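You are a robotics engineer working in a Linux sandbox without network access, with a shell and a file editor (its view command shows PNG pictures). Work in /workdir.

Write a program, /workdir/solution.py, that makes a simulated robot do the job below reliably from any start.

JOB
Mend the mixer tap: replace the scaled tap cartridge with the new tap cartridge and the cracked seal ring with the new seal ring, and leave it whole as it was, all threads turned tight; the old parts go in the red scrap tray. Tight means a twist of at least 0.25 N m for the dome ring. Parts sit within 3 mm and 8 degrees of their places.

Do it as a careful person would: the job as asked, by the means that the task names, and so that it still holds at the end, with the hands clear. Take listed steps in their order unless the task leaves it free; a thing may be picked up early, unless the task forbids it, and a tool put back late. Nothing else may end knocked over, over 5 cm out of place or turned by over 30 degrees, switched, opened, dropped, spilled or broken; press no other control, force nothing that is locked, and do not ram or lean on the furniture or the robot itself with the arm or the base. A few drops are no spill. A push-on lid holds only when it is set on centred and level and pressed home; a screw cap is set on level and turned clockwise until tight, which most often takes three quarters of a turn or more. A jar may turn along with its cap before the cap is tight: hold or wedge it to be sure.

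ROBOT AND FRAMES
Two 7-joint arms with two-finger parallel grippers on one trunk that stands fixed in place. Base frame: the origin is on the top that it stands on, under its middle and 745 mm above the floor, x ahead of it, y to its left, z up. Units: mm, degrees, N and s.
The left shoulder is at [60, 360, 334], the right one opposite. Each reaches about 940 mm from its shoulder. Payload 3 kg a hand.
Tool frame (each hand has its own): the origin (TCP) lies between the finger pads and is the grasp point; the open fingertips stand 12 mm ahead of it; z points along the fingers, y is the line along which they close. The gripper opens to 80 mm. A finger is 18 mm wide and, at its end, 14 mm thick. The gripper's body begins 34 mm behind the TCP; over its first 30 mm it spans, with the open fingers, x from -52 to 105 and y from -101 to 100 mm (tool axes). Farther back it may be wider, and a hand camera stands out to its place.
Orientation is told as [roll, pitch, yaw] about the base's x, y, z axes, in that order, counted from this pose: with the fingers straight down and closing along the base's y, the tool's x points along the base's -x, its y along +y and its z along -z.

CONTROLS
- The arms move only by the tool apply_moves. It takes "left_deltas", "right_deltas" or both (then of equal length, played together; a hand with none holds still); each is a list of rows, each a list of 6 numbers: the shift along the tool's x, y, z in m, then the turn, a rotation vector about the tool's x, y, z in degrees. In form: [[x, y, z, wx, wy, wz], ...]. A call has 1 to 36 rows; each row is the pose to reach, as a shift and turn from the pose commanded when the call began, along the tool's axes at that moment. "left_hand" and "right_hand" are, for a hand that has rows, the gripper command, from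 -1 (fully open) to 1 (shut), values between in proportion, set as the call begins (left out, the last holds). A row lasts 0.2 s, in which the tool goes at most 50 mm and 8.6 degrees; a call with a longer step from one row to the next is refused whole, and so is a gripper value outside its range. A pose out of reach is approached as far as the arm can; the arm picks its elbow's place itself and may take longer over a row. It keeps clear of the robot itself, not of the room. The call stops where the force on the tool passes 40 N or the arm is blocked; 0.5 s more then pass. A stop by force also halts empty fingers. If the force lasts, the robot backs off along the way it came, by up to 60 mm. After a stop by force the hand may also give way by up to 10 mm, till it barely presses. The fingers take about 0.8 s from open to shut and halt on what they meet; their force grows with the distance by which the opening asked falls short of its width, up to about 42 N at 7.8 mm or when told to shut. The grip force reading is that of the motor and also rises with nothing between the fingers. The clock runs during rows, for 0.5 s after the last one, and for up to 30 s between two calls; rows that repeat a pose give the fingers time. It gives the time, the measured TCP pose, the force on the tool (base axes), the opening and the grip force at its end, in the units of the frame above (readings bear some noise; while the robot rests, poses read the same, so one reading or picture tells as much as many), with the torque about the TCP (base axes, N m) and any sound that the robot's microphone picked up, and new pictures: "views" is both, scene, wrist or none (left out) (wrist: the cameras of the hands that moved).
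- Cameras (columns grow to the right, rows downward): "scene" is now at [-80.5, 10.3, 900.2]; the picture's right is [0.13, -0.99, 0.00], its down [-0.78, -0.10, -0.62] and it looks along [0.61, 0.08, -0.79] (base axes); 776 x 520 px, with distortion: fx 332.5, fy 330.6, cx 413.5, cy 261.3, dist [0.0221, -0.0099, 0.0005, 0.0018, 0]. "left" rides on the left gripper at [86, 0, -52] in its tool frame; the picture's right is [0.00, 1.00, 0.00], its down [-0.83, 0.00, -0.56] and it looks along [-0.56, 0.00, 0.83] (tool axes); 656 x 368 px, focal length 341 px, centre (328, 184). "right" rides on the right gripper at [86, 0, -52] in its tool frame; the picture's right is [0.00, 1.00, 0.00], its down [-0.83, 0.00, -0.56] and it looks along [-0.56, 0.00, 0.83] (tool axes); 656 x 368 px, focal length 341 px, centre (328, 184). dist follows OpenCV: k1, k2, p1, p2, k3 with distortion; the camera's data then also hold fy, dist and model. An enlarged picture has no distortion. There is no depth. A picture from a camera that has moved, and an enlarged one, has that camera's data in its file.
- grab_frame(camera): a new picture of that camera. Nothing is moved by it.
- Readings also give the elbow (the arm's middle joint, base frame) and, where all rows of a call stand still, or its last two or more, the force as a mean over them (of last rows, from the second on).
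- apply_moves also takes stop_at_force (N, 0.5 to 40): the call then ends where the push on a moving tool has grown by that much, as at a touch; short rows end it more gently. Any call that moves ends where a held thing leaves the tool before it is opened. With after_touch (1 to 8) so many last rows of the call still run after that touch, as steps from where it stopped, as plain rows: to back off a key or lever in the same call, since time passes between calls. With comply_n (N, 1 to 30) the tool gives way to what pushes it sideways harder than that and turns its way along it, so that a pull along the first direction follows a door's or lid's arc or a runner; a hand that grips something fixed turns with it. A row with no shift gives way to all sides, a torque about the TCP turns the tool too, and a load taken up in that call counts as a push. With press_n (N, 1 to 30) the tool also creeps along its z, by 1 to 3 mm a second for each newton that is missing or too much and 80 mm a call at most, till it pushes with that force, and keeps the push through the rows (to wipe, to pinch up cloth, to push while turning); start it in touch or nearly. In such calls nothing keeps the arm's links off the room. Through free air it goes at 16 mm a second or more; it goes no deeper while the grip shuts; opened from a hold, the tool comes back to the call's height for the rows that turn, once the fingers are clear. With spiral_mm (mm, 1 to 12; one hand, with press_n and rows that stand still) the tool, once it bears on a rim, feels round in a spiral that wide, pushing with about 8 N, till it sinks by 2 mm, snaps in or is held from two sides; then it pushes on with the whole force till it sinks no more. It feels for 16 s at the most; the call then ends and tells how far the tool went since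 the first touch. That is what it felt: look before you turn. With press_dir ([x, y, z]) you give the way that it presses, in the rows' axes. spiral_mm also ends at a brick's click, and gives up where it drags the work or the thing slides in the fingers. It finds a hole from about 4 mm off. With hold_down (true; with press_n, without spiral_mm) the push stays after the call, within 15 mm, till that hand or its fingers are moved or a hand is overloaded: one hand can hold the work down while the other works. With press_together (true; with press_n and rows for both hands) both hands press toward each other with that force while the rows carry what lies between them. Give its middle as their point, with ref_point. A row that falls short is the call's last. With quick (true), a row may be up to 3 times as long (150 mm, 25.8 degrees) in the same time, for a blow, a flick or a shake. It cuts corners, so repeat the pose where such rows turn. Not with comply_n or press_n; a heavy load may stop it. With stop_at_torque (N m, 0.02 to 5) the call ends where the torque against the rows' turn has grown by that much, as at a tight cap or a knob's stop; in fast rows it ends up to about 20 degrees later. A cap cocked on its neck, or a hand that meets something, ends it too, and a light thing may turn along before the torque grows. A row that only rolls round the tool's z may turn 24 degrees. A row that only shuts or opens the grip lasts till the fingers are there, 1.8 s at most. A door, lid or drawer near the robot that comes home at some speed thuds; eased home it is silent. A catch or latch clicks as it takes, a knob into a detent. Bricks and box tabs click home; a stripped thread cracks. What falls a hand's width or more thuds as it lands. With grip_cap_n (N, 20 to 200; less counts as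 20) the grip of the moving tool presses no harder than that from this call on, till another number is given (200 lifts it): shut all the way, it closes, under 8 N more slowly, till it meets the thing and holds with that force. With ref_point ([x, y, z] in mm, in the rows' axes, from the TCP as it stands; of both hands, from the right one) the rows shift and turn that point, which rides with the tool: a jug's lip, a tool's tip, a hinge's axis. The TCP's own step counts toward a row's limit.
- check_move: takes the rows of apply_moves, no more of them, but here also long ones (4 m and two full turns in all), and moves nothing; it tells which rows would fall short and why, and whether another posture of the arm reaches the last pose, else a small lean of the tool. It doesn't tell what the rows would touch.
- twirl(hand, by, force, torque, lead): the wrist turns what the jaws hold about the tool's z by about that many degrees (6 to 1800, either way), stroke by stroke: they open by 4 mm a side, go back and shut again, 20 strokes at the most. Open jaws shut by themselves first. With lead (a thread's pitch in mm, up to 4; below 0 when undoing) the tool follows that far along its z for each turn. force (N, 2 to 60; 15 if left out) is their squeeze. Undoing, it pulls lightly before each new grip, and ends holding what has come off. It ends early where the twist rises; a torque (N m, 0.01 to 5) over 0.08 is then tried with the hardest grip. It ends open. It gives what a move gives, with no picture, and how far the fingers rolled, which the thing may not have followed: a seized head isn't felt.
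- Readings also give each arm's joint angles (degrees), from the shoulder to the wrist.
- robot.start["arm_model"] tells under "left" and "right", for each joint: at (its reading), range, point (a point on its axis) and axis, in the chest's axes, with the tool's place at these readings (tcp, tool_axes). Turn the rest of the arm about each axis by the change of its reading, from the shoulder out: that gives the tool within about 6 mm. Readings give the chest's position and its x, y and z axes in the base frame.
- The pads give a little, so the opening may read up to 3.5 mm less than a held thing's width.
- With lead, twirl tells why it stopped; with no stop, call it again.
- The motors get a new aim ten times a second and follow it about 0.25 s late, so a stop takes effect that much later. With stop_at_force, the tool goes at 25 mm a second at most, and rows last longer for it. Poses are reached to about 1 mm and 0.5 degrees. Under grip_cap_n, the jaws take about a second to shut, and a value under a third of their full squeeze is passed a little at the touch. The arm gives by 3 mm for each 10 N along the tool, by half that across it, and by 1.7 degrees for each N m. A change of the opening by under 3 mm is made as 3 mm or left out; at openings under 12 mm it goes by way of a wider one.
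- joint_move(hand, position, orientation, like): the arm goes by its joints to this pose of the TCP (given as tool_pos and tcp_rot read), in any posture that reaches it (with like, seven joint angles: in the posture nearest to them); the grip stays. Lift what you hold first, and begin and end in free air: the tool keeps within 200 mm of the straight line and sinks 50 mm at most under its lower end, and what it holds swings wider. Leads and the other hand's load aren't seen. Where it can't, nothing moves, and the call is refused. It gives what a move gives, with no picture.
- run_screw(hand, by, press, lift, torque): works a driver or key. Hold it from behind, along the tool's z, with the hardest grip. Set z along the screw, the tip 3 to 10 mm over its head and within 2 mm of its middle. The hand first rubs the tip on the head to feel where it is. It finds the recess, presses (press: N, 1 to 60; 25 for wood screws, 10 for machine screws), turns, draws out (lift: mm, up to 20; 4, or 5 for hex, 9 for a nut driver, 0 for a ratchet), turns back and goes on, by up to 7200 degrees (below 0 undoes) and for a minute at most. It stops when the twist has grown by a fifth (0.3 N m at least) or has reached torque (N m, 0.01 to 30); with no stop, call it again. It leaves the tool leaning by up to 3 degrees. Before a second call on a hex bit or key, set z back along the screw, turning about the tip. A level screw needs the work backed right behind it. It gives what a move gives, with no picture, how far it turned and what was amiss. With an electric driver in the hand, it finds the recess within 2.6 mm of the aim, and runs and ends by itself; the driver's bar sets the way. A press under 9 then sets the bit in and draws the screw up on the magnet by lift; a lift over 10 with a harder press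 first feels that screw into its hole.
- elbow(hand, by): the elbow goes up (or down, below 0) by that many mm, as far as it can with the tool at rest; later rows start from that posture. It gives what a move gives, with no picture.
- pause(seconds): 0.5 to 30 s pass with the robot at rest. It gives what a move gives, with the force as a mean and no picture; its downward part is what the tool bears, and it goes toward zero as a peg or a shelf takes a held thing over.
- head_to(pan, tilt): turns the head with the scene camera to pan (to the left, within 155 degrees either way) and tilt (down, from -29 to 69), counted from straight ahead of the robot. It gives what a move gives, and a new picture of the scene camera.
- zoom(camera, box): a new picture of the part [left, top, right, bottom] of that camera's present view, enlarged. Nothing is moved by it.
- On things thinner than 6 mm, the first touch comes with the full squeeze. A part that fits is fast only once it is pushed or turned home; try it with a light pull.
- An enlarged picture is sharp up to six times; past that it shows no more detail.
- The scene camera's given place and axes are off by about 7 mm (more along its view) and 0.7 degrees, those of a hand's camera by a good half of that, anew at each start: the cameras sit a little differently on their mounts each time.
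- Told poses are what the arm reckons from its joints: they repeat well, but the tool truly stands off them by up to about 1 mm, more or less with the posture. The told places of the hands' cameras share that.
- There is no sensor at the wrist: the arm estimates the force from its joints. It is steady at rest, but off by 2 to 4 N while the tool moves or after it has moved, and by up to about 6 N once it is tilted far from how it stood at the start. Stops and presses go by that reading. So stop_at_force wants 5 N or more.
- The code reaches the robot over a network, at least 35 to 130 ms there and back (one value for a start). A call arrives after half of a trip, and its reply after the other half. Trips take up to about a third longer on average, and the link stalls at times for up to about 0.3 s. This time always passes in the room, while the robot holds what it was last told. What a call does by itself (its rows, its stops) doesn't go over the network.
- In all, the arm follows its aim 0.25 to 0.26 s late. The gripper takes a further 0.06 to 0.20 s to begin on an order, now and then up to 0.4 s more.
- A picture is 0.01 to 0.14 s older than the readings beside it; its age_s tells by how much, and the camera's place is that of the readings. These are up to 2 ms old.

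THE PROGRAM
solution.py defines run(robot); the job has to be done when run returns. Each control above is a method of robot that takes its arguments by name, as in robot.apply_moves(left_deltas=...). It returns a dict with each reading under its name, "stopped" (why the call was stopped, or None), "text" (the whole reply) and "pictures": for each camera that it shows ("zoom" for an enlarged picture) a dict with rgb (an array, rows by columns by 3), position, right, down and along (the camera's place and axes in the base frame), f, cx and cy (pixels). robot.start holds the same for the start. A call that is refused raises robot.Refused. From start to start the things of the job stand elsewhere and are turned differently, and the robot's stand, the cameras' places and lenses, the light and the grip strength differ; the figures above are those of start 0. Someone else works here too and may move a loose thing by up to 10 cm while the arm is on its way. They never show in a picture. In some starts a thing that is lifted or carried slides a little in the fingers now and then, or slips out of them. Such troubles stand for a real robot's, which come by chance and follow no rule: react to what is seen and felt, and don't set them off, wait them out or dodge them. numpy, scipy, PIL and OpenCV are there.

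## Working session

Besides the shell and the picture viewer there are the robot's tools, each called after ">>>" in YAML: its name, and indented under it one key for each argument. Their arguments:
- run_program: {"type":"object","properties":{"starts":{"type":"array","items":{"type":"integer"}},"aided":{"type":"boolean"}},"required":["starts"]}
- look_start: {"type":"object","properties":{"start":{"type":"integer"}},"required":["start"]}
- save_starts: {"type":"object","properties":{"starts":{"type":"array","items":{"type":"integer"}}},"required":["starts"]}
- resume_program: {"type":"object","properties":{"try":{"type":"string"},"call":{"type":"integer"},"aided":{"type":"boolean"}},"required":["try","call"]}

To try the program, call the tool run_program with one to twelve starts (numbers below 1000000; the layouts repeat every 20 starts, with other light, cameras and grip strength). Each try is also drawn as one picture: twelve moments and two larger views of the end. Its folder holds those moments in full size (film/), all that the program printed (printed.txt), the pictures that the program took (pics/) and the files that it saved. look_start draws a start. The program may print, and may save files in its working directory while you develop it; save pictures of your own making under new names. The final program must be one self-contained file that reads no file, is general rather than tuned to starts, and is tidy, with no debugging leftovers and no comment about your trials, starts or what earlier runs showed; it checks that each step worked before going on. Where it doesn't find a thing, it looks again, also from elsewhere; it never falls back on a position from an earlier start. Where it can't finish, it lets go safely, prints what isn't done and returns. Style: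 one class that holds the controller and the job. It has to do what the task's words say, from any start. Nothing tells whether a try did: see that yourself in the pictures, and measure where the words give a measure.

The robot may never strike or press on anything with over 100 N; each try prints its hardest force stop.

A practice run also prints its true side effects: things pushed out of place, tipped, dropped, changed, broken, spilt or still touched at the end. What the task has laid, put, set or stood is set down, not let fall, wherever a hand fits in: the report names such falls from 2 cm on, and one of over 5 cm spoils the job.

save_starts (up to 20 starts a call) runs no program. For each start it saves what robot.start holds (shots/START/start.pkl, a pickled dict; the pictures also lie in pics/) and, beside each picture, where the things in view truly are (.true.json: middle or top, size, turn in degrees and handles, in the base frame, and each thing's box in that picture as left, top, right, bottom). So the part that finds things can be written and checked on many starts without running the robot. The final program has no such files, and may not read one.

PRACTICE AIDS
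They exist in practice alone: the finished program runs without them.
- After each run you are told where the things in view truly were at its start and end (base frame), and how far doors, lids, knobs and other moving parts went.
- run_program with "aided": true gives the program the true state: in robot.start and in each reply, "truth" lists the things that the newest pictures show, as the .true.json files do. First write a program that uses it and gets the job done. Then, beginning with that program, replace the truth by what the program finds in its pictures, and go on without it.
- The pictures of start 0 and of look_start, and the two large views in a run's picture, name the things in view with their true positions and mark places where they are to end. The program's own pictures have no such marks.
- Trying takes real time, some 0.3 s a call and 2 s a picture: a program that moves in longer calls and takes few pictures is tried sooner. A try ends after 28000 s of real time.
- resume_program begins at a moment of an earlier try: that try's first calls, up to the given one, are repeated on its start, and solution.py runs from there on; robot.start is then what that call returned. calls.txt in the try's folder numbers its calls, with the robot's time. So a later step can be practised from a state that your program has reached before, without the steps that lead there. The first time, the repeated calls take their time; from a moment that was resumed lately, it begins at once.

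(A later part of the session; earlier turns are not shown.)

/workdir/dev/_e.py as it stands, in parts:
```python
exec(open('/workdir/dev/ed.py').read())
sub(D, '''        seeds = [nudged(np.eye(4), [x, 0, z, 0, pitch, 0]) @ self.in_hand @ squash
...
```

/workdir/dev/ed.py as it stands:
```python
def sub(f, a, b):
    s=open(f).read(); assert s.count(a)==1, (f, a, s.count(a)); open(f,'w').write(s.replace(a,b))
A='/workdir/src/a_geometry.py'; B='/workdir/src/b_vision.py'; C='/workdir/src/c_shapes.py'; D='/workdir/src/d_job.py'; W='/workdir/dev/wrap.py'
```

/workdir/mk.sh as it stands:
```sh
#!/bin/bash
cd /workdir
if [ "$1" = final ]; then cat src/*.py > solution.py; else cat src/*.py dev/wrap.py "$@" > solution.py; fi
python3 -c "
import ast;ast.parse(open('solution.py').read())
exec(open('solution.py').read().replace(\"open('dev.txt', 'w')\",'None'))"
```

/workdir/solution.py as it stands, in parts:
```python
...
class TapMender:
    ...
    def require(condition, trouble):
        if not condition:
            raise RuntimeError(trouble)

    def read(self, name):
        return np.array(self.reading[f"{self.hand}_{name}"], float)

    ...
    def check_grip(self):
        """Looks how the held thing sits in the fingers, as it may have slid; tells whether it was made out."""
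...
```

```bash
cd /workdir && sed -n 1,420p src/d_job.py
```

```text
# ---------------------------------------------------------------- the job

class TapMender:
    """Drives the arms and does the job. The right hand works; the left fetches what is out of its reach."""

    def __init__(self, robot):
        self.robot, self.reading, self.mounts = robot, dict(robot.start), {}
        self.hand, self.aim, self.sounds = "left", None, ""
        self.held, self.in_hand, self.way = None, None, None
        all_round, finely, square = range(0, 360, 15), range(0, 360, 10), (90, 0, 180, 270)
        cartridge_leans = [((0, 30, 60), 0), (all_round, -90), (all_round, -60)]
        self.table = make_thing("table", TABLE)
        self.table.pose = np.eye(4)
        self.board = make_thing("board", BOARD + TAP, BOARD_BULK, [(range(0, 360, 4), 0)])
        self.tap = make_thing("tap", TAP)
        self.tray = make_thing("scrap tray", TRAY, TRAY_BULK, [(range(0, 180, 8), 0)])
        self.leaflet = make_thing("leaflet", LEAFLET, LEAFLET_BULK, [(range(0, 360, 4), 0)])
        self.lever = make_thing(
            "lever", LEVER, LEVER[:2], [(finely, 0), (finely, 184), (finely, 10, 90), (finely, 10, -90)],
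            seat=115.0, grips=grips([14.5], 44.6, (90, 270, 60, 120, 240, 300)),
            under_grips=grips([8], 44.6, (60, 120, 240, 300), pitch=180),
            righting_grip=grips([2], 44.6, [0], pitch=70)[0])
        self.dome = make_thing(
            "dome ring", DOME, DOME[:1], [([0], 0), ([0], 180)],
            seat=86.0, grips=grips([14.5], 49.0, all_round), under_grips=grips([9], 49.0, all_round, pitch=180))
        self.old_cartridge = make_thing(
            "old cartridge", cartridge_shape(ANY, ANY, ANY), None, cartridge_leans, (BLUE, -1, 0.04),
            seat=64.0, grips=grips([63.5], 8.0, square))
        self.cartridge = make_thing(
            "new cartridge", cartridge_shape(BLUE, WHITE, BRASS), None, cartridge_leans, (BLUE, -1, 1),
            seat=64.0, grips=grips([63.5], 8.0, square), righting_grip=grips([46], 24.1, [0], pitch=70)[0])
        self.old_seal = make_thing(
            "old seal ring", seal_shape(ANY, ANY), None, [([0], 0)], (GREEN, -1, 0.015),
            seat=96.2, grips=grips([8, 11.7], 37.0, all_round, give=27), wall_grips=wall_grips(all_round))
        self.seal = make_thing(
            "new seal ring", seal_shape(GREEN, NOT_GREEN), None, [([0], 0)], (GREEN, 0.015, 1),
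            seat=96.2, grips=grips([8, 11.7], 37.0, all_round, give=22), wall_grips=wall_grips(all_round),
            righting_grip=grips([3], 37.0, [0], pitch=70, give=22)[0])
        self.parts = [self.lever, self.dome, self.old_cartridge, self.cartridge, self.old_seal, self.seal]
        self.things = [self.table, self.board, self.tap, self.tray, self.leaflet] + self.parts
        self.seals, self.stack = self.parts[4:], [self.cartridge, self.seal, self.dome, self.lever]
        self.jobs = [self.old_seal, self.old_cartridge] + self.stack + [self.tray]
        self.surveyed, self.done, self.tries = False, [], 0

    # ------------------------------------------------------------ driving the hand in use

    @staticmethod
    def require(condition, trouble):
        if not condition:
            raise RuntimeError(trouble)

    def read(self, name):
        return np.array(self.reading[f"{self.hand}_{name}"], float)

    def tool(self):
        attitude = Rotation.from_euler("xyz", self.read("tcp_rot"), degrees=True).as_matrix()
        return frame(self.read("tool_pos"), 0, attitude @ DOWN)

    def heading(self):
        return posture(self.hand, self.aim)[3]

    def elbow_swing(self):
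        return abs(self.read("joint angles")[2])

    def pressing(self):
        return np.linalg.norm(self.read("wrist_force")) > 5.5

    def play(self, rows, **options):
        """Plays rows and keeps track of the commanded pose and the load; tells whether the call ended early."""
        reply = self.robot.apply_moves(**{f"{self.hand}_deltas": rows}, **options)
        self.reading.update(reply)
        self.sounds += str(reply.get("heard") or "")
        aim, thing = after_row(self.aim, rows[-1]), self.held
        lag = row_to(aim, self.tool())
        stopped = bool(self.reading["stopped"] or np.linalg.norm(lag[:3]) > 0.012 or np.linalg.norm(lag[3:]) > 6)
        self.aim = after_row(aim, lag, 1.0 if stopped else 0.0 if self.pressing() else 0.35)
        if thing:
            thing.pose = self.tool() @ self.in_hand
            if self.read("grip_width") < self.way.widths[0]:
                self.lose(thing)
        return stopped

    def lose(self, thing):
        """Notes that the held part has fallen, and may have knocked those below it."""
        self.held = None
        for part in [thing] + self.neighbours(thing):
            part.lost = True
        raise RuntimeError(f"the {thing.name} slipped out of the fingers")

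    def move(self, goals, step=40.0, **options):
        """Leads the tool through these poses, dwelling at the corners; tells whether it was stopped on the way."""
        path = [pose for here, there in zip([self.aim] + goals, goals)
                for pose in between(self.hand, here, there, step) + [there]][:-1]
        while path:
            rows = [row_to(self.aim, pose) for pose in path[:36]]
            count = next((k for k, row in enumerate(rows) if np.linalg.norm(row[3:]) > 165), len(rows))
            if self.play(rows[:count], **options):
                return True
            path = path[count:]
        return False

    def feel(self, goal, step=5.0, force=12):
        """Goes toward a pose until the tool meets something; gives the height by which it stays above it."""
        self.move([goal], step, stop_at_force=force)
        return self.tool()[2, 3] - goal[2, 3]

    def roll(self, degrees, rise=0.0, step=20.0, **options):
        """Turns the upright tool anticlockwise about its axis; tells whether it was stopped."""
        shares = np.linspace(0, 1, int(np.ceil(abs(degrees) / step)) + 1)[1:]
        return self.play([[0, 0, -rise * share / 1000, 0, 0, -degrees * share] for share in shares], **options)

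    def set_opening(self, opening):
        self.play([[0.0] * 6], **{f"{self.hand}_hand": float(np.clip(1 - opening / 40, -1, 1))})

    def relax(self):
        """Gives way until the tool no longer presses on anything."""
        for _ in range(3):
            if self.pressing():
                self.move([frame(self.read("wrist_force") / [7, 7, 3.3]) @ self.aim], 3)

    def let_go(self):
        self.relax()
        self.held = None
        if self.way:
            self.set_opening(self.way.opening)
            self.way = None

    # ------------------------------------------------------------ keeping clear

    def obstacles(self, *without):
        return [shape for thing in self.things if thing.pose is not None and thing not in without
                for shape in placed(thing.bulk, thing.pose)]

    def standing(self):
        """The obstacles that rise above the board."""
        return [shape for shape in self.obstacles(self.held) if shape.high[2] > BOARD_TOP + 2]

    def arm_parts(self, tool, opening):
        return [*placed(finger_shape(round(opening)) + PALM, tool), *placed(SLEEVE, forearm_pose(self.hand, tool))]

    def load_parts(self, tool):
        return list(placed(self.held.bulk, tool @ self.in_hand)) if self.held else []

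    def is_clear(self, tools, obstacles, opening, margin=12):
        return all(gap(part, shape) > margin for tool in tools
                   for part in self.arm_parts(tool, opening) + self.load_parts(tool) for shape in obstacles)

    def travel(self, goal):
        """Goes up, across and down to a pose, no higher than it takes to pass everything."""
        obstacles, opening = self.obstacles(self.held), float(self.read("grip_width"))
        for height in range(100, 420, 10):
            over = [raised(pose, max(0, height - pose[2, 3])) for pose in (self.aim, goal)]
            if self.is_clear(over + between(self.hand, *over, 15), obstacles, opening):
                corners = [pose for pose, last in zip(over + [goal], [self.aim] + over) if not np.allclose(pose, last)]
                self.require(not self.move(corners, 25 if self.held else 40), "the arm was stopped on its way")
                self.require(np.linalg.norm(self.tool()[:3, 3] - goal[:3, 3]) < 8, "the arm fell short")
                return
        raise RuntimeError("there is no clear way for the hand")

    def reaches(self, goal):
        rows = [row_to(self.aim, pose) for pose in between(self.hand, self.aim, goal, 100)[::-3][::-1]]
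        return "fall short" not in self.robot.check_move(**{f"{self.hand}_deltas": rows})["text"]

    def choose(self, options, thing, level, room, surcharge=lambda tool: 0.0):
        """The best of (cost, tool pose, opening, tag) options at which the hand and its load fit in, or None.

        What rises above the level and is nearer than room adds to the cost.
        """
        obstacles, best, least = self.obstacles(thing), None, np.inf
        standing = np.array([shape.high[2] > level + 2 for shape in obstacles])
        for cost, tool, opening, tag in sorted(options, key=lambda option: option[0]):
            if cost >= least or not in_range(self.hand, tool):
                continue
            for rise in (0, 25, 60):
                arm, load = self.arm_parts(raised(tool, rise), opening), self.load_parts(raised(tool, rise))
                gaps = np.array([min(gap(part, shape) for part in (arm + load if high else arm))
                                 for shape, high in zip(obstacles, standing)])
                cost += np.sum(np.maximum(room - gaps[standing], 0) ** 2) if gaps.min() > 1 else np.inf
                if cost >= least:
                    break
            if cost < least:
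                cost += surcharge(tool)
            if cost < least and (tilt(tool) > 165 or self.reaches(tool)):
                best, least = (tool, tag), cost
        return best

    def straighten(self, place):
        """Goes by the joints to a place high above the table, so that the elbow is up again."""
        self.move([raised(self.aim, place[2] - self.aim[2, 3])])
        self.reading.update(self.robot.joint_move(hand=self.hand, position=place, orientation=[0, 0, 0],
                                                  like=[0, 0, 0, 115, 0, 70, 0]))
        self.aim = self.tool()

    def park(self):
        """Takes the arm out of the way."""
        place = [560.0, 520.0 if self.hand == "left" else -520.0, 400.0]
        if self.elbow_swing() < 70:
            self.travel(tool_pose(*place, 0))
        if self.elbow_swing() > 45:
            self.straighten(place)

    def switch(self, hand, way=None, in_hand=None):
        self.hand, self.way, self.in_hand = hand, way, in_hand
        self.aim = self.tool()

    def use(self, hand):
        """Hands the work to this arm, with the other one out of the way."""
        if hand != self.hand:
            self.park()
            self.switch(hand)

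    # ------------------------------------------------------------ looking

    def look(self):
        view = make_view(self.robot.grab_frame(camera=self.hand)["pictures"][self.hand], self.mounts.get(self.hand))
        view.fingers = [(finger_shape(round(float(self.read("grip_width")))), self.tool())]
        return view

    def look_round(self, point, headings):
        """Views from as near a point as the arm turns freely at, at headings from the wrist's middle."""
        views, obstacles, outward = [], self.obstacles(), at_height(point - SHOULDERS[self.hand], 0)
        span = np.linalg.norm(outward)
        point = point + outward * (np.clip(span, 300 + 0.7 * point[2], 796) / span - 1)
        headings = middle_heading(self.hand, point) + np.array(headings)
        for heading in headings[::1 if self.heading() < headings.mean() else -1]:
            goal = tool_pose(*point, heading)
            while not self.is_clear([goal], obstacles, 80):
                goal = raised(goal, 10)
            self.travel(goal)
            if self.read("grip_width") < 75:
                self.set_opening(80)
            views.append(self.look())
        return views

    def screen(self, views, thing):
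        """Tells the views what may hide the thing."""
        others = [other for other in self.things[2:] if other is not thing and other.pose is not None]
        for view in views:
            view.screens = view.fingers + [(other.bulk, other.pose) for other in others]

    def ground(self, point):
        """The height of the flat top on which something would come to lie at this point."""
        tops = [shape for thing in (self.board, self.tap, self.tray) if thing.pose is not None
                for shape in placed(thing.bulk[:2 if thing is self.board else 1], thing.pose)]
        return max((top.high[2] for top in tops if (top.planes @ np.r_[point[:2], top.high[2] - 1.5, 1]).max() < 0),
                   default=0.0)

    def at_hand(self, places):
        """Tells which places lie on the board or on the table close to it, ahead of the robot."""
        x, y, _ = np.moveaxis(moved(np.linalg.inv(self.board.pose), places), -1, 0)
        return (np.abs(x) < 400) & (y > -200) & (y < 400) & (places[..., 0] > 120)

    def seeds(self, thing, view, centre, radius):
        """Poses in which the view may show the thing, each slid along its ray onto the ground there."""
        def allowed(places):
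            near = (np.linalg.norm(places[..., :2] - centre[:2], axis=-1) < radius) & self.at_hand(places)
            for other in (self.leaflet, self.tap):
                if other is not thing and other.pose is not None:
                    near[near] = ~hidden(places[near], view.pose[:3, 3], other.bulk, other.pose)
            return near

        for pose in search(thing.looks, [raised(rest, BOARD_TOP) for rest in thing.rests], view, allowed):
            middle = moved(pose, middle_of(thing.looks))
            ray = middle - view.pose[:3, 3]
            yield frame(ray / ray[2] * (self.ground(middle) - BOARD_TOP)) @ pose

    def perches(self, thing):
        """Poses in which a part may sit on the tap or, for the old seal ring, on the old cartridge."""
        if not hasattr(thing, "seat"):
            return []
        bases = [self.seat(thing)]
        if thing is self.old_seal and self.old_cartridge.pose is not None:
            bases.append(self.old_cartridge.pose @ frame(CARTRIDGE_SHOULDER * UP))
        rise, lean = (12, 25) if thing in self.seals else (22, 10)
        places = [frame(z * UP) for z in (0, 5, 10, 16, 24, 32)] + leant_all_round(rise, lean)
        return [base @ place for base in bases for place in places]

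    def plausible(self, thing, pose, views):
        """Tells whether a pose has the thing's colour and doesn't lie within something else."""
        tone, least, most = thing.hue
        nested = [self.old_cartridge, self.old_seal]
        main, others = next(placed(thing.bulk, pose)), self.obstacles(*(nested if thing in nested else [thing]))
        free = self.on_tap(pose) or all(gap(main, shape) > -7 for shape in others)
        return free and self.at_hand(pose[:3, 3]) and least < tint(thing.looks, pose, views, tone) < most

    def spot(self, thing, views, centre, radius, ruled_out=()):
        """The pose of a thing in these views, or None where they don't show it."""
        def ranked(poses, slack, reaches, so_far=()):
            fits = [fit(thing.looks, pose, views, slack, reaches) for pose in poses]
            scored = [(likeness(thing.looks, pose, views), pose) for pose in fits if self.plausible(thing, pose, views)
                      and all(np.linalg.norm(pose[:3, 3] - point) > 10 for point in ruled_out)]
            return sorted([*so_far, *scored], key=lambda pair: -pair[0]) or [(0.0, None)]

        self.screen(views, thing)
        loosely = [5, 5, 4, 4, 4, 8], (12, 8, 5, 3, 2, 2)
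        found = ranked([] if thing.pose is None else [thing.pose], [3, 3, 3, 2, 2, 4], (8, 5, 3, 2, 2))
        for view in [None] + views:
            if found[0][0] < (0.62 if thing.lost else 0.52):
                guesses = self.seeds(thing, view, centre, radius) if view else self.perches(thing)
                found = ranked(guesses, *loosely, found)
        if thing.lost and found[0][0] < 0.55:
            guesses = [pose for score, level in found[:3] if score for pose in tipped(thing, level)]
            found = ranked(guesses, *loosely, found)
        score, pose = found[0]
        if score and thing is self.cartridge and not self.on_tap(pose):
            turns = [fit(thing.looks, pose @ frame(yaw=yaw), views, [1, 1, 1, 1, 1, 8], (6, 3, 2))
                     for yaw in range(0, 360, 15)]
            pose = max(turns, key=lambda turned: np.sum(edges_found(thing.looks, turned, views) - 0.4))
        if score and tilt(pose) < 5:
            score, pose = ranked([frame(pose[:3, 3], bearing(pose[:3, 0]))], [2, 2, 2, 0, 0, 3], (4, 3, 2, 2))[0]
        thing.score = score
        return pose if score > 0.35 else None

    def refit_tap(self, views):
        self.screen(views, self.tap)
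        pose = fit(TAP, self.tap.pose, views, [2, 2, 0, 0, 0, 1], (6, 4, 3, 2, 2))
        if likeness(TAP, pose, views) < 0.28:
            self.mounts.pop(self.hand)
            raise RuntimeError("the tap is not where it was")
        self.tap.pose = pose

    def inspect(self, thing, hand):
        """Looks at a thing from close by and from several sides; tells whether it is there."""
        for _ in range(3):
            middle = moved(thing.pose, middle_of(thing.looks))
            at_tap = apart(middle, self.tap.pose[:3, 3]) < 30
            suits = (335 < apart(middle, SHOULDERS[hand]) < 796) != (thing.hemmed_in % 2)
            self.use(hand if suits else other_hand(hand))
            if self.hand not in self.mounts:
                self.calibrate()
            height = max(100, moved(thing.pose, corners_of(thing.looks))[:, 2].max() + 55, 170 * (thing is self.tray))
            headings = (-100, 0, 100) if thing is self.cartridge and not at_tap else (-30, 60)
            views = self.look_round(at_height(self.tap.pose[:3, 3] if at_tap else middle, height), headings)
            if at_tap:
                self.refit_tap(views)
            if thing is self.tap:
                return True
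            thing.pose = self.spot(thing, views, middle, 160)
            if thing.pose is None:
                return False
            if np.linalg.norm(moved(thing.pose, middle_of(thing.looks)) - middle) < 25:
                return True
        return False

    def locate(self, thing, hand="right"):
        """Finds a thing, from elsewhere if it isn't where it was; ends with this hand over it if it reaches."""
        expected, finds, ruled_out = thing.pose, [], []
        lookouts = [] if expected is None else [None, at_height(expected[:3, 3], 240)]
        for lookout in lookouts + [moved(self.tap.pose, (along, 0, 300)) for along in (0, 140, -120)]:
            if lookout is not None:
                thing.lost = True
                self.use("right")
                thing.pose = self.spot(thing, self.look_round(lookout, ALL_SIDES), lookout, 450, ruled_out)
            if thing.pose is not None:
                ruled_out.append(thing.pose[:3, 3])
                if self.inspect(thing, hand):
                    finds.append((thing.score, thing.pose))
                    unmoved = not thing.lost and np.linalg.norm((thing.pose - expected)[:3, 3]) < 4
                    if unmoved or thing.score > (0.55 if thing.lost and self.on_tap(thing.pose) else 0.47):
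                        break
        thing.score, thing.pose = max(finds, key=lambda find: find[0], default=(0.0, None))
        self.require(finds, f"the {thing.name} is not to be seen")
        thing.lost = False

    def confirm(self, thing):
        """Takes a last look, from where the hand is, that a thing hasn't been moved."""
        view = self.look()
        self.screen([view], thing)
        fits = [fit(thing.looks, thing.pose, [view], slack, (6, 4, 3, 2))
                for slack in ([0.5, 0.5, 0, 0, 0, 0.5], [2, 2, 2, 0, 0, 2])]
        there = any(likeness(thing.looks, pose, [view]) > 0.55 * thing.score for pose in fits
                    if np.linalg.norm((pose - fits[0])[:3, 3]) < 3)
        self.require(there or self.on_tap(thing.pose), f"the {thing.name} has moved")
        thing.pose = fits[0]

    def find_board(self):
        """Finds the board roughly with the head's camera; gives the view that showed it."""
        height, width = self.robot.start["pictures"]["scene"]["rgb"].shape[:2]
        solids = [BOARD[0], TAP[0]]
        for pan in (None, 0, 35, -35):
            if pan is not None:
                self.robot.head_to(pan=pan, tilt=52)
            view = make_view(self.robot.zoom(camera="scene", box=[0, 0, width, height])["pictures"]["zoom"])
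            seeds = search(solids, self.board.rests, view, lambda p: (np.abs(p[..., :2] - [500, 0]) < 400).all(-1))
            fits = [fit(solids, raised(pose, -pose[2, 3]), [view], [10, 10, 0, 0, 0, 4], (5, 3, 2)) for pose in seeds]
            scores = [likeness(solids, pose, [view]) for pose in fits]
            if max(scores, default=0) > 0.22:
                self.board.pose = self.tap.pose = fits[int(np.argmax(scores))]
                return view
        raise RuntimeError("the tap's board is not to be seen")

    def calibrate(self):
        """Measures the tap's place together with the mounting error of the hand's camera; gives the views."""
        views, pose = [], self.board.pose
        self.mounts.pop(self.hand, None)
        for height, reaches in ((300, (32, 24, 16, 10, 6, 4, 3)), (200, (12, 8, 5, 3, 2, 2))):
            views += self.look_round(moved(pose, height * UP), ALL_SIDES)
            self.screen(views, self.tap)
            for view in views:
                view.pose = view.told @ np.linalg.inv(views[0].told) @ views[0].pose
                view.screens.append(([lathe([(25, 60), (25, 140)], sides=12)], pose))
            pose = fit(self.board.looks, pose, views, [10, 10, 0, 0, 0, 3], reaches, [4, 4, 5, 0.5, 0.5, 0.5])
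            self.require(likeness(self.board.looks, pose, views) > 0.3, "the hand's camera doesn't show the tap")
        if self.hand == "right":
            self.board.pose = self.tap.pose = pose
        self.mounts[self.hand] = np.linalg.inv(views[0].told) @ views[0].pose
        return views

    # ------------------------------------------------------------ handling the parts

    def seat(self, thing, rise=0.0):
        return self.tap.pose @ frame((thing.seat + rise) * UP)

    def is_keyed(self, thing):
        return thing is self.lever or thing is self.cartridge

    def on_tap(self, pose):
        return pose is not None and apart(pose[:3, 3], self.tap.pose[:3, 3]) < 20 and pose[2, 3] > 55
```

```bash
cd /workdir && sed -n 420,938p src/d_job.py | head -270
```

```text
        return pose is not None and apart(pose[:3, 3], self.tap.pose[:3, 3]) < 20 and pose[2, 3] > 55

    def is_seated(self, thing, rise=1.5):
        if not self.on_tap(thing.pose):
            return False
        off = np.linalg.inv(self.seat(thing)) @ thing.pose
        askew = self.is_keyed(thing) and abs(bearing(off[:3, 0])) > 6
        return np.hypot(*off[:2, 3]) < 2.2 and -2 < off[2, 3] < rise and tilt(off) < 5 and not askew

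    def in_tray(self, thing):
        x, y, z = moved(np.linalg.inv(self.tray.pose) @ thing.pose, middle_of(thing.looks))
        return abs(x) < 58 and abs(y) < 38 and z < 44

    def is_riding(self):
        """Tells whether the old seal ring sits on the old cartridge's neck."""
        if self.old_seal.pose is None or self.old_cartridge.pose is None:
            return False
        x, y, z = moved(np.linalg.inv(self.old_cartridge.pose), self.old_seal.pose[:3, 3])
        return np.hypot(x, y) < 12 and 25 < z < 70

    def neighbours(self, thing):
        """The loose parts that lie close to a thing, the nearest first."""
        loose = [(apart(part.pose[:3, 3], thing.pose[:3, 3]), part) for part in self.parts
                 if part is not thing and part.pose is not None and not self.on_tap(part.pose)]
        return [part for span, part in sorted(loose, key=lambda pair: pair[0]) if span < 90]

    def grip_options(self, thing, heading):
        """The proper grips on a thing as it lies; with a heading, those near to it are best."""
        on_stand = thing is self.seal and thing.pose[2, 3] > BOARD_TOP + 5 and not self.on_tap(thing.pose)
        ways = thing.wall_grips if on_stand else thing.grips + thing.under_grips
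        ways = [way for way in ways if tilt(thing.pose @ way.pose) > 135]
        if thing.righting_grip and 45 < tilt(thing.pose) < 135:
            ways = [from_above(thing.righting_grip, thing.pose)]
        for way in ways:
            tool = thing.pose @ way.pose
            turned, usual = posture(self.hand, tool)[3], middle_heading(self.hand, tool[:3, 3]) + 45
            cost = abs(turned - usual) / 10 if heading is None else abs(turned - heading)
            if self.is_keyed(thing) and tilt(thing.pose) <= 45:
                at_seat = self.seat(thing) @ way.pose
                cost += 50 * (1 + way.pose[1, 0]) + 1500 * (not in_range("right", at_seat))
            yield way.cost + cost + 1000 * abs(tool[2, 1]), tool, way.opening, way

    def grip(self, thing, way):
        """Shuts the fingers on a thing and checks that they hold it."""
        self.way = way
        self.set_opening(0)
        self.require(way.widths[0] < self.read("grip_width") < way.widths[1], f"the fingers missed the {thing.name}")

    def take(self, thing, heading=None):
        """Brings the fingers round a thing that was just seen and shuts them; shuns grips that have failed."""
        def failures(tool):
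            return 700.0 * sum(alike(tool, tried) for tried in thing.tried)

        heights = moved(thing.pose, corners_of(thing.looks))[:, 2]
        best = self.choose(self.grip_options(thing, heading), thing, heights.min(), 15, failures)
        for ways in (thing.wall_grips, pinches(thing.bulk, thing.pose)):
            if not best and heading is None:
                options = [(way.cost, thing.pose @ way.pose, way.opening, way) for way in ways]
                best = self.choose(options, thing, heights.min(), 15, failures)
        thing.hemmed_in = 0 if best else thing.hemmed_in + 1
        self.require(best, f"there is no room for the hand at the {thing.name}")
        tool, way = best
        thing.tried.append(tool)
        self.set_opening(way.opening)
        self.travel(raised(tool, heights.max() + 30 - tool[2, 3]))
        self.confirm(thing)
        tool = thing.pose @ way.pose
        self.require(self.feel(tool) < 3, f"the fingers met something at the {thing.name}")
        self.relax()
        self.grip(thing, way)
        self.in_hand = np.linalg.inv(way.pose)
        self.in_hand[[0, 2], 3] = moved(np.linalg.inv(self.tool()), thing.pose[:3, 3])[[0, 2]]

    def pick_up(self, thing):
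        riding = self.is_riding() and tilt(self.old_cartridge.pose) < 45
        if thing is self.dome and self.on_tap(thing.pose) and thing.pose[2, 3] < self.seat(thing)[2, 3] + 6:
            self.unscrew()
        else:
            self.take(thing)
        start = self.aim
        stuck = self.move([raised(start, 14)], 2) or self.tool()[2, 3] < start[2, 3] + 10
        self.require(not stuck and self.read("wrist_force")[2] > -8, f"the {thing.name} doesn't come off")
        self.held, thing.tried = thing, []
        if thing is self.old_seal and riding:
            self.strip(start)
        else:
            self.move([raised(start, 16)], 2)

    def strip(self, start):
        """Draws the old seal ring off the cartridge's neck. It stays round where the cartridge comes along."""
        way = self.way
        for shift in (0, 0.7, -0.7, 0):
            self.move([raised(start, 46)], 2)
            if self.read("grip_width") < 33:
                return
            self.feel(raised(start, -1), 2, 8)
            self.let_go()
            self.move([start @ frame((shift, 0, 0))], 2)
            self.grip(self.old_seal, way)
            self.held = self.old_seal
        self.let_go()
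        raise RuntimeError("the old seal ring clings to the old cartridge")

    def check_grip(self):
        """Looks how the held thing sits in the fingers, as it may have slid; tells whether it was made out."""
        thing, view, back = self.held, self.look(), np.linalg.inv(self.tool())
        view.pose, view.screens = back @ view.pose, [(view.fingers[0][0], np.eye(4))]
        width, squash = float(self.read("grip_width")), np.eye(4)
        if thing in self.seals and 14 < width < 33:
            across, view.leeway = self.in_hand[1, :3], 2.5
            squash[:3, :3] -= (1 - (width + 0.8) / 37) * np.outer(across, across)
        slides = [(x, 0, z, 0, pitch, 0) for x in (0, -5, 5) for z in (0, 6) for pitch in (0, -12, 12)]
        twists = [(0, 0, 0, 0, 0, yaw) for yaw in (-2.5, 2.5)]
        seeds = [nudged(np.eye(4), step) @ self.in_hand @ squash for step in slides + twists]
        fits = [fit(thing.looks, seeds[0], [view], [1, 0.3, 0.3, 0.5, 1, 1], (6, 4, 3, 2))]
        fits += [fit(thing.looks, seed, [view], [3, 0.3, 3, 1.5, 4, 1], (8, 5, 3, 2, 2)) for seed in seeds]
        scores = [likeness(thing.looks, pose, [view]) - 0.02 * np.linalg.norm((pose - seeds[0])[:3, 3])
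                  for pose in fits]
        if max(scores[1:]) < scores[0] + 0.08:
            scores = scores[:1]
        if max(scores) > 0.3:
            self.in_hand = fits[int(np.argmax(scores))] @ np.linalg.inv(squash)
        return max(scores) > 0.3

    def righting_cost(self, thing, pose):
        """How hard it is to get at a thing with the grip that rights it, once it has settled from this pose."""
        if not (thing.righting_grip and 45 < tilt(pose) < 135):
            return 0.0
        way = thing.righting_grip
        tool = frame(pose[:3, 3], bearing(-pose[:3, 2]), turn("y", -90)) @ way.pose
        if not (in_range("right", tool) and self.is_clear([tool], self.standing(), way.opening, 4)
                and (self.hand == "left" or self.reaches(tool))):
            return np.inf
        return 0.0 if self.is_clear([tool], self.standing(), way.opening) else 1000.0

    def setting_leans(self):
        """The tool's leans for setting its load down, the best first: upright or nearly so, else as it lay."""
        upright, plumb = posture(self.hand, np.linalg.inv(self.in_hand))[4:], np.zeros(2)
        steep = np.linalg.norm(upright)
        if steep > 80:
            return [posture(self.hand, self.aim)[4:], plumb]
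        return [upright * (1 - 12 / steep), upright * (1 - 25 / steep), plumb] if steep > 45 else [upright, plumb]

    def put_down(self, places, room, headings, into=None):
        """Sets the held thing down at the best of these (cost, point) places."""
        thing = self.held
        options, present = [], self.heading()
        for (rank, lean), heading in product(enumerate(self.setting_leans()), headings):
            tool = tool_pose(0, 0, 0, heading, *lean)
            hand_room = 15 + np.linalg.norm(lean) / 12
            lowest = min(moved(tool @ self.in_hand, corners_of(thing.bulk))[:, 2].min(), -hand_room)
            foot = at_height(moved(tool @ self.in_hand, middle_of(thing.looks)), lowest)
            for cost, point in places:
                wanted = bearing(point - SHOULDERS[self.hand]) if lean[1] > 30 else present
                options.append((cost + 3000 * rank + abs(wrapped(heading - wanted)) / 5, frame(point - foot) @ tool,
                                self.way.opening, None))
        best = self.choose(options, thing, max(point[2] for _, point in places), room,
                           lambda tool: 0.0 if into else self.righting_cost(thing, tool @ self.in_hand))
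        self.require(best, f"there is no room to set the {thing.name} down")
        tool, place = best[0], best[0] @ self.in_hand
        self.travel(raised(tool, max(30, 105 - tool[2, 3])))
        if into:
            self.confirm(into)
        if thing not in self.seals:
            self.check_grip()
        lack = self.feel(self.holding_at(place, 4)) + 4
        self.require(lack < 15, f"the {thing.name} met something on its way down")
        if not self.reading["stopped"]:
            self.feel(self.holding_at(place, -1), 1, 8)
        self.let_go()
        if tilt(thing.pose) <= 45:
            thing.pose = frame(at_height(thing.pose[:3, 3], self.ground(thing.pose[:3, 3])), bearing(thing.pose[:3, 0]))

    def put_aside(self):
        """Sets the held thing down on a free part of the board, if possible one that both arms reach."""
        points = moved(self.board.pose, [(x, y, BOARD_TOP) for x in range(-210, 211, 30) for y in range(-100, 81, 30)])
        free = np.min([np.linalg.norm(points[:, None, :2] - shape.points[::3, :2], axis=2).min(1)
                       for shape in self.standing()], axis=0)
        places = []
        for point, room in zip(points[free > 22], free[free > 22]):
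            misses = sum(not 370 < apart(point, shoulder) < 770 for shoulder in SHOULDERS.values())
            cost = apart(point, self.held.pose[:3, 3]) + 3 * max(0, 90 - room)
            places.append((cost + 2000 * (room <= 40) + 2500 * misses, point))
        self.put_down(places, 25, range(0, 360, 15))

    def take_over(self, thing, giver):
        """Grips a part by its top, clear of the other hand, which holds it from below with its tool at giver."""
        fingers, middle = list(placed(finger_shape(45), giver)), middle_heading(self.hand, giver[:3, 3])

        def cost(way):
            tool = thing.pose @ way.pose
            room = min(gap(mine, other) for mine in placed(finger_shape(45), tool) for other in fingers)
            return abs(posture(self.hand, tool)[3] - middle) - 40 * room

        way = min(thing.grips, key=cost)
        tool = thing.pose @ way.pose
        self.set_opening(70)
        self.travel(tool @ frame(-120 * UP))
        self.require(not self.move([tool], 5, stop_at_force=12), "the hands got in each other's way")
        self.grip(thing, way)
        self.in_hand = np.linalg.inv(way.pose)

    def turn_over(self):
        """Hands a part that is held from below to the other hand; where that fails, the first one keeps it."""
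        thing = self.held
        self.travel(meeting_pose(self.hand))
        self.check_grip()
        giver, keeper = self.tool(), (self.hand, self.way, self.in_hand)
        thing.pose, self.held = giver @ self.in_hand, None
        self.switch(other_hand(self.hand))
        if self.attempt(f"turning the {thing.name} over", lambda: self.take_over(thing, giver)):
            taker = self.hand, self.way, self.in_hand
            self.switch(*keeper)
            keeper = taker
        self.set_opening(70)
        self.move([self.aim @ frame(-120 * UP)], 10)
        self.park()
        self.switch(*keeper)
        self.held = thing
        self.straighten(at_height(self.aim[:3, 3], 400).tolist())

    def fetch(self, thing):
        """Ends with the right hand holding the thing from its top."""
        for _ in range(5):
            self.locate(thing)
            self.pick_up(thing)
            if self.hand == "right" and any(self.way is way for way in thing.grips):
                return
            if any(self.way is way for way in thing.under_grips):
                self.turn_over()
            self.put_aside()
        raise RuntimeError(f"the {thing.name} won't stand upright")

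    def holding_at(self, pose, rise=0.0):
        """The tool's pose that has the held part in this pose, or so much above it."""
        return raised(pose @ np.linalg.inv(self.in_hand), rise)

    def insert(self, seat, hover, allowance, force=12):
        """Lines the held part up so far above its seat and leads it down, a little aside if it keeps catching."""
        width = self.read("grip_width")
        for aside in ((0, 0), (0, 0), (1, 0), (-1, 0), (0, 1), (0, -1), (2, 0), (-2, 0)):
            self.move([self.holding_at(seat, hover)], 3)
            self.require(self.check_grip(), f"the {self.held.name} doesn't sit right in the fingers")
            self.move([self.holding_at(seat, hover)], 3)
            over, goal = (self.holding_at(seat, rise) @ frame((*aside, 0)) for rise in (hover - 4, -2))
            self.move([over, goal], 2.5, stop_at_force=force)
            if self.read("grip_width") < width - 8:
                self.lose(self.held)
            if self.held.pose[2, 3] - seat[2, 3] < allowance:
                return
        raise RuntimeError(f"the {self.held.name} doesn't go to its seat")

    def facing(self, point, heading):
        """The upright pose at a point that a held round part has when the tool is at this heading."""
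        return frame(point, heading - posture(self.hand, np.linalg.inv(self.in_hand))[3])

    def regrip(self, heading):
        """Takes the dome ring anew, at the same height and this heading."""
        height = self.tool()[2, 3]
        self.let_go()
        self.roll(heading - self.heading())
        self.move([tool_pose(*self.tap.pose[:2, 3], height, heading)], 5)
        self.grip(self.dome, self.dome.grips[0])

    def unscrew(self):
        """Turns the dome ring until a light pull finds it free, and ends holding it."""
        first = middle_heading(self.hand, self.tap.pose[:3, 3]) - 120
        self.take(self.dome, first)
        for _ in range(10):
            self.require(not self.roll(240, 1.0), "the dome ring doesn't turn")
```

```bash
cd /workdir && sed -n 690,938p src/d_job.py
```

```text
            aim, height = self.aim, self.tool()[2, 3]
            self.move([raised(aim, 4)], 1.5)
            if self.tool()[2, 3] > height + 2.5 and self.read("wrist_force")[2] > -5:
                return
            self.move([aim], 2)
            self.regrip(first)
        raise RuntimeError("the dome ring doesn't come off its thread")

    def tighten(self):
        """Turns the dome ring down until it bears a twist well above what counts as tight."""
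        first = middle_heading(self.hand, self.tap.pose[:3, 3]) + 120
        self.take(self.dome, first)
        for _ in range(14):
            slack = self.read("ft_torque")[2]
            if self.roll(-240, -1.2, 15, stop_at_torque=0.55) or self.read("ft_torque")[2] - slack > 0.35:
                twists = []
                while len(twists) < 3 or len(twists) < 9 and twists[-2] < twists[-1] < 0.7:
                    self.roll(-3, step=1)
                    twists.append(self.read("ft_torque")[2])
                if min(max(twists), max(twists) - slack) > 0.45:
                    self.roll(1)
                    self.let_go()
                    return
            self.regrip(first)
        raise RuntimeError("the dome ring doesn't get tight")

    # ------------------------------------------------------------ the steps

    def survey(self):
        self.aim = self.tool()
        self.use("right")
        scene = self.find_board()
        views = self.calibrate()
        for part in (self.lever, self.dome, self.old_cartridge, self.old_seal):
            part.pose = self.seat(part)
        scene.fingers = []
        fit(self.board.looks, self.board.pose, [scene], np.zeros(6), (10, 6, 4, 3, 2), [4, 4, 6, 0.5, 0.5, 0.5])
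        for thing in (self.leaflet, self.tray, self.cartridge, self.seal):
            thing.pose = self.spot(thing, [scene] + views[:4], self.tap.pose[:3, 3], 450)
        for thing in (self.tray, self.cartridge, self.seal):
            if thing.pose is None:
                self.locate(thing)
        self.surveyed = True

    def recover(self, thing):
        """Finds a part that has fallen or, for the old seal ring, has been carried along."""
        if thing is self.old_seal and thing.pose is None:
            thing.pose, thing.lost = self.old_cartridge.pose @ frame(CARTRIDGE_SHOULDER * UP), False
        self.locate(thing, self.hand if thing is self.old_seal else "right")

    def make_room(self, thing):
        """Sets aside the nearest part, as neither hand gets at the thing."""
        thing.hemmed_in = 0
        for other in self.neighbours(thing)[:1]:
            self.locate(other)
            self.pick_up(other)
            self.undo(other)
            self.put_aside()
            self.locate(other)

    def take_off(self, thing):
        """Takes a part off the tap and sets it aside."""
        self.locate(thing)
        if self.on_tap(thing.pose):
            self.undo(thing)
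            self.pick_up(thing)
            self.put_aside()
            self.locate(thing)
        self.require(not self.on_tap(thing.pose), f"the {thing.name} is still on the tap")

    def scrap(self, thing):
        """Puts an old part in the tray. The old seal ring comes out of the tap on the old cartridge's neck."""
        self.locate(self.tray, self.scrap_hand())
        self.locate(thing, self.scrap_hand())
        riding = self.is_riding()
        lies_with_it = riding and thing is self.old_seal and tilt(thing.pose) > 45
        if not (self.in_tray(thing) and (lies_with_it or self.tries >= 4)):
            self.pick_up(thing)
            if riding and thing is self.old_cartridge:
                self.old_seal.pose, self.old_seal.lost = None, True
            ends = [(25.0 * (39 - abs(x)), moved(self.tray.pose, (x, 0, TRAY_FLOOR)))
                    for x in (-39, 39, -33, 33, -25, 25)]
            self.put_down(ends, 7, bearing(self.tray.pose[:3, 0]) + np.arange(0, 360, 15), self.tray)
            self.locate(thing, self.hand)
        self.require(self.in_tray(thing), f"the {thing.name} isn't in the tray")
        self.done.append(thing)

    def scrap_hand(self):
        """The hand that reaches both ends of the tray."""
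        far = self.tray.pose is not None and apart(self.tray.pose[:3, 3], SHOULDERS["right"]) > 765
        return "left" if far else "right"

    def undo(self, thing):
        self.done = [other for other in self.done if other is not thing]

    def hold_to(self, thing, condition, trouble):
        """Reopens a finished job where its result doesn't hold."""
        if not condition:
            self.undo(thing)
            raise RuntimeError(trouble)

    def verify(self, thing):
        """Looks whether a part that was fitted is still seated."""
        self.locate(thing)
        self.hold_to(thing, self.is_seated(thing), f"the {thing.name} has left its seat")

    def refit(self, thing):
        """Puts a part on the tap, unless it is there, and looks whether it is seated."""
        if self.on_tap(thing.pose):
            self.locate(thing)
        if thing is self.dome or not self.is_seated(thing):
            (self.fit_cartridge, self.fit_seal, self.fit_dome, self.fit_lever)[self.stack.index(thing)]()
            self.let_go()
            self.locate(thing)
        self.require(self.is_seated(thing), f"the {thing.name} isn't seated")
        self.done.append(thing)

    def fit_cartridge(self):
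        self.inspect(self.tap, "right")
        self.fetch(self.cartridge)
        self.travel(self.holding_at(self.seat(self.cartridge), 48))
        self.insert(self.seat(self.cartridge), 42, 2)

    def fit_seal(self):
        """Slips the squeezed ring over the stem, where it rounds out, and down the neck."""
        thing, heading = self.seal, bearing(self.tap.pose[:3, 0]) + 90
        self.verify(self.cartridge)
        neck = moved(self.cartridge.pose, CARTRIDGE_SHOULDER * UP)
        if self.on_tap(thing.pose):
            self.take(thing)
            self.held, heading = thing, self.heading()
        else:
            self.fetch(thing)
            self.travel(self.holding_at(self.facing(neck, heading), 48))
            upright = self.check_grip() and abs(self.in_hand[1, 2]) < 0.12
            self.require(upright, "the new seal ring doesn't sit right in the fingers")
            self.move([self.holding_at(self.facing(neck, heading), 42)], 3)
            self.require(self.feel(self.holding_at(self.facing(neck, heading), 24), 2.5) < 3,
                         "the new seal ring misses the stem")
        self.insert(self.facing(neck, heading), 24, 7, 9)

    def fit_dome(self):
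        thing = self.dome
        if not self.on_tap(thing.pose):
            self.verify(self.seal)
        if not self.is_seated(thing, 6):
            self.fetch(thing)
            seat = self.facing(self.seat(thing)[:3, 3], middle_heading(self.hand, self.tap.pose[:3, 3]) + 120)
            self.travel(self.holding_at(seat, 60))
            self.insert(seat, 54, 6.5)
            self.let_go()
        self.tighten()
        thing.pose = self.seat(thing)

    def fit_lever(self):
        thing = self.lever
        if not self.on_tap(thing.pose):
            self.locate(self.cartridge)
        self.fetch(thing)
        seat = frame(at_height(moved(self.cartridge.pose, 60 * UP), thing.seat), bearing(self.cartridge.pose[:3, 0]))
        self.travel(self.holding_at(seat, 32))
        self.sounds = ""
        self.insert(seat, 26, 4, 22)
        for step, force in ((0.7, 34), (2, 40), (4, 40)):
            if "snap" not in self.sounds:
                self.relax()
                self.feel(raised(self.aim, -10 - 8 * step), step, force)

    def check_tray(self):
        """Looks whether the old parts still lie in the tray."""
        self.locate(self.tray, self.scrap_hand())
        for part in (self.old_cartridge, self.old_seal):
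            self.locate(part, self.hand)
            self.hold_to(part, self.in_tray(part), f"the {part.name} has left the tray")
        self.done.append(self.tray)

    def job(self, thing):
        """Words and action for one of the jobs."""
        if thing is self.tray:
            return "checking the scrap tray", self.check_tray
        if thing in self.stack:
            return f"fitting the {thing.name}", lambda: self.refit(thing)
        return f"scrapping the {thing.name}", lambda: self.scrap(thing)

    def next_step(self):
        """What has to be done next, going by where the parts were last seen: words and action."""
        if not self.surveyed:
            return "finding the tap and the parts", self.survey
        for part in self.parts:
            if part.lost:
                return f"finding the {part.name}", lambda: self.recover(part)
            if part.hemmed_in > 1:
                return f"making room at the {part.name}", lambda: self.make_room(part)
        thing = next(thing for thing in self.jobs if thing not in self.done)
        if self.is_riding() and self.old_cartridge not in self.done:
            thing = self.old_cartridge
        above = self.stack[self.stack.index(thing) + 1:] if thing in self.stack else []
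        if thing not in self.stack and self.on_tap(thing.pose):
            above = self.stack
        for part in above[::-1]:
            if self.on_tap(part.pose):
                return f"taking the {part.name} off", lambda: self.take_off(part)
        return self.job(thing)

    def free_hand(self):
        """Sets down what the hand holds, if need be right where it is, and rises clear."""
        def set_aside():
            if self.held:
                self.move([raised(self.aim, 20)], 2)
                self.put_aside()

        def set_down():
            if self.held:
                self.feel(raised(self.aim, 13 - self.aim[2, 3]))

        def rise():
            self.let_go()
            self.move([raised(self.aim, max(0, 170 - self.aim[2, 3]))], 10)
            if self.elbow_swing() > 70:
                self.park()

        for action in (set_aside, set_down, rise):
            self.attempt("freeing the hand", action)

    def attempt(self, words, action):
        try:
            action()
            return True
        except Exception as trouble:
            print(f"Trouble in {words}: {trouble}")
            return False

    def run(self):
        setbacks = []
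        while len(self.done) < len(self.jobs) and len(setbacks) < 16:
            words, action = self.next_step()
            self.tries = setbacks.count(words)
            if self.tries == 6:
                break
            if not self.attempt(words, action):
                setbacks.append(words)
                self.free_hand()
        self.attempt("taking the hand clear", self.park)
        left = [self.job(thing)[0] for thing in self.jobs if thing not in self.done]
        print("Not done: " + ", ".join(left) if left else "The tap is mended.")


def run(robot):
    TapMender(robot).run()
```

```bash
cd /workdir && cp -r src dev/src_bak6 && python3 - <<'E'
exec(open('/workdir/dev/ed.py').read())
sub(D, '''            self.require(self.check_grip(), f"the {self.held.name} doesn't sit right in the fingers")''',
'''            self.require(self.check_grip() or self.tries > 2, f"the {self.held.name} doesn't sit right in the fingers")''')
E
awk 'length>120' src/*.py; ./mk.sh final; tail -5 solution.py; wc -l solution.py; grep -n "open(\|truth\|pickle" solution.py
```

```text
        print("Not done: " + ", ".join(left) if left else "The tap is mended.")


def run(robot):
    TapMender(robot).run()
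1502 solution.py
```

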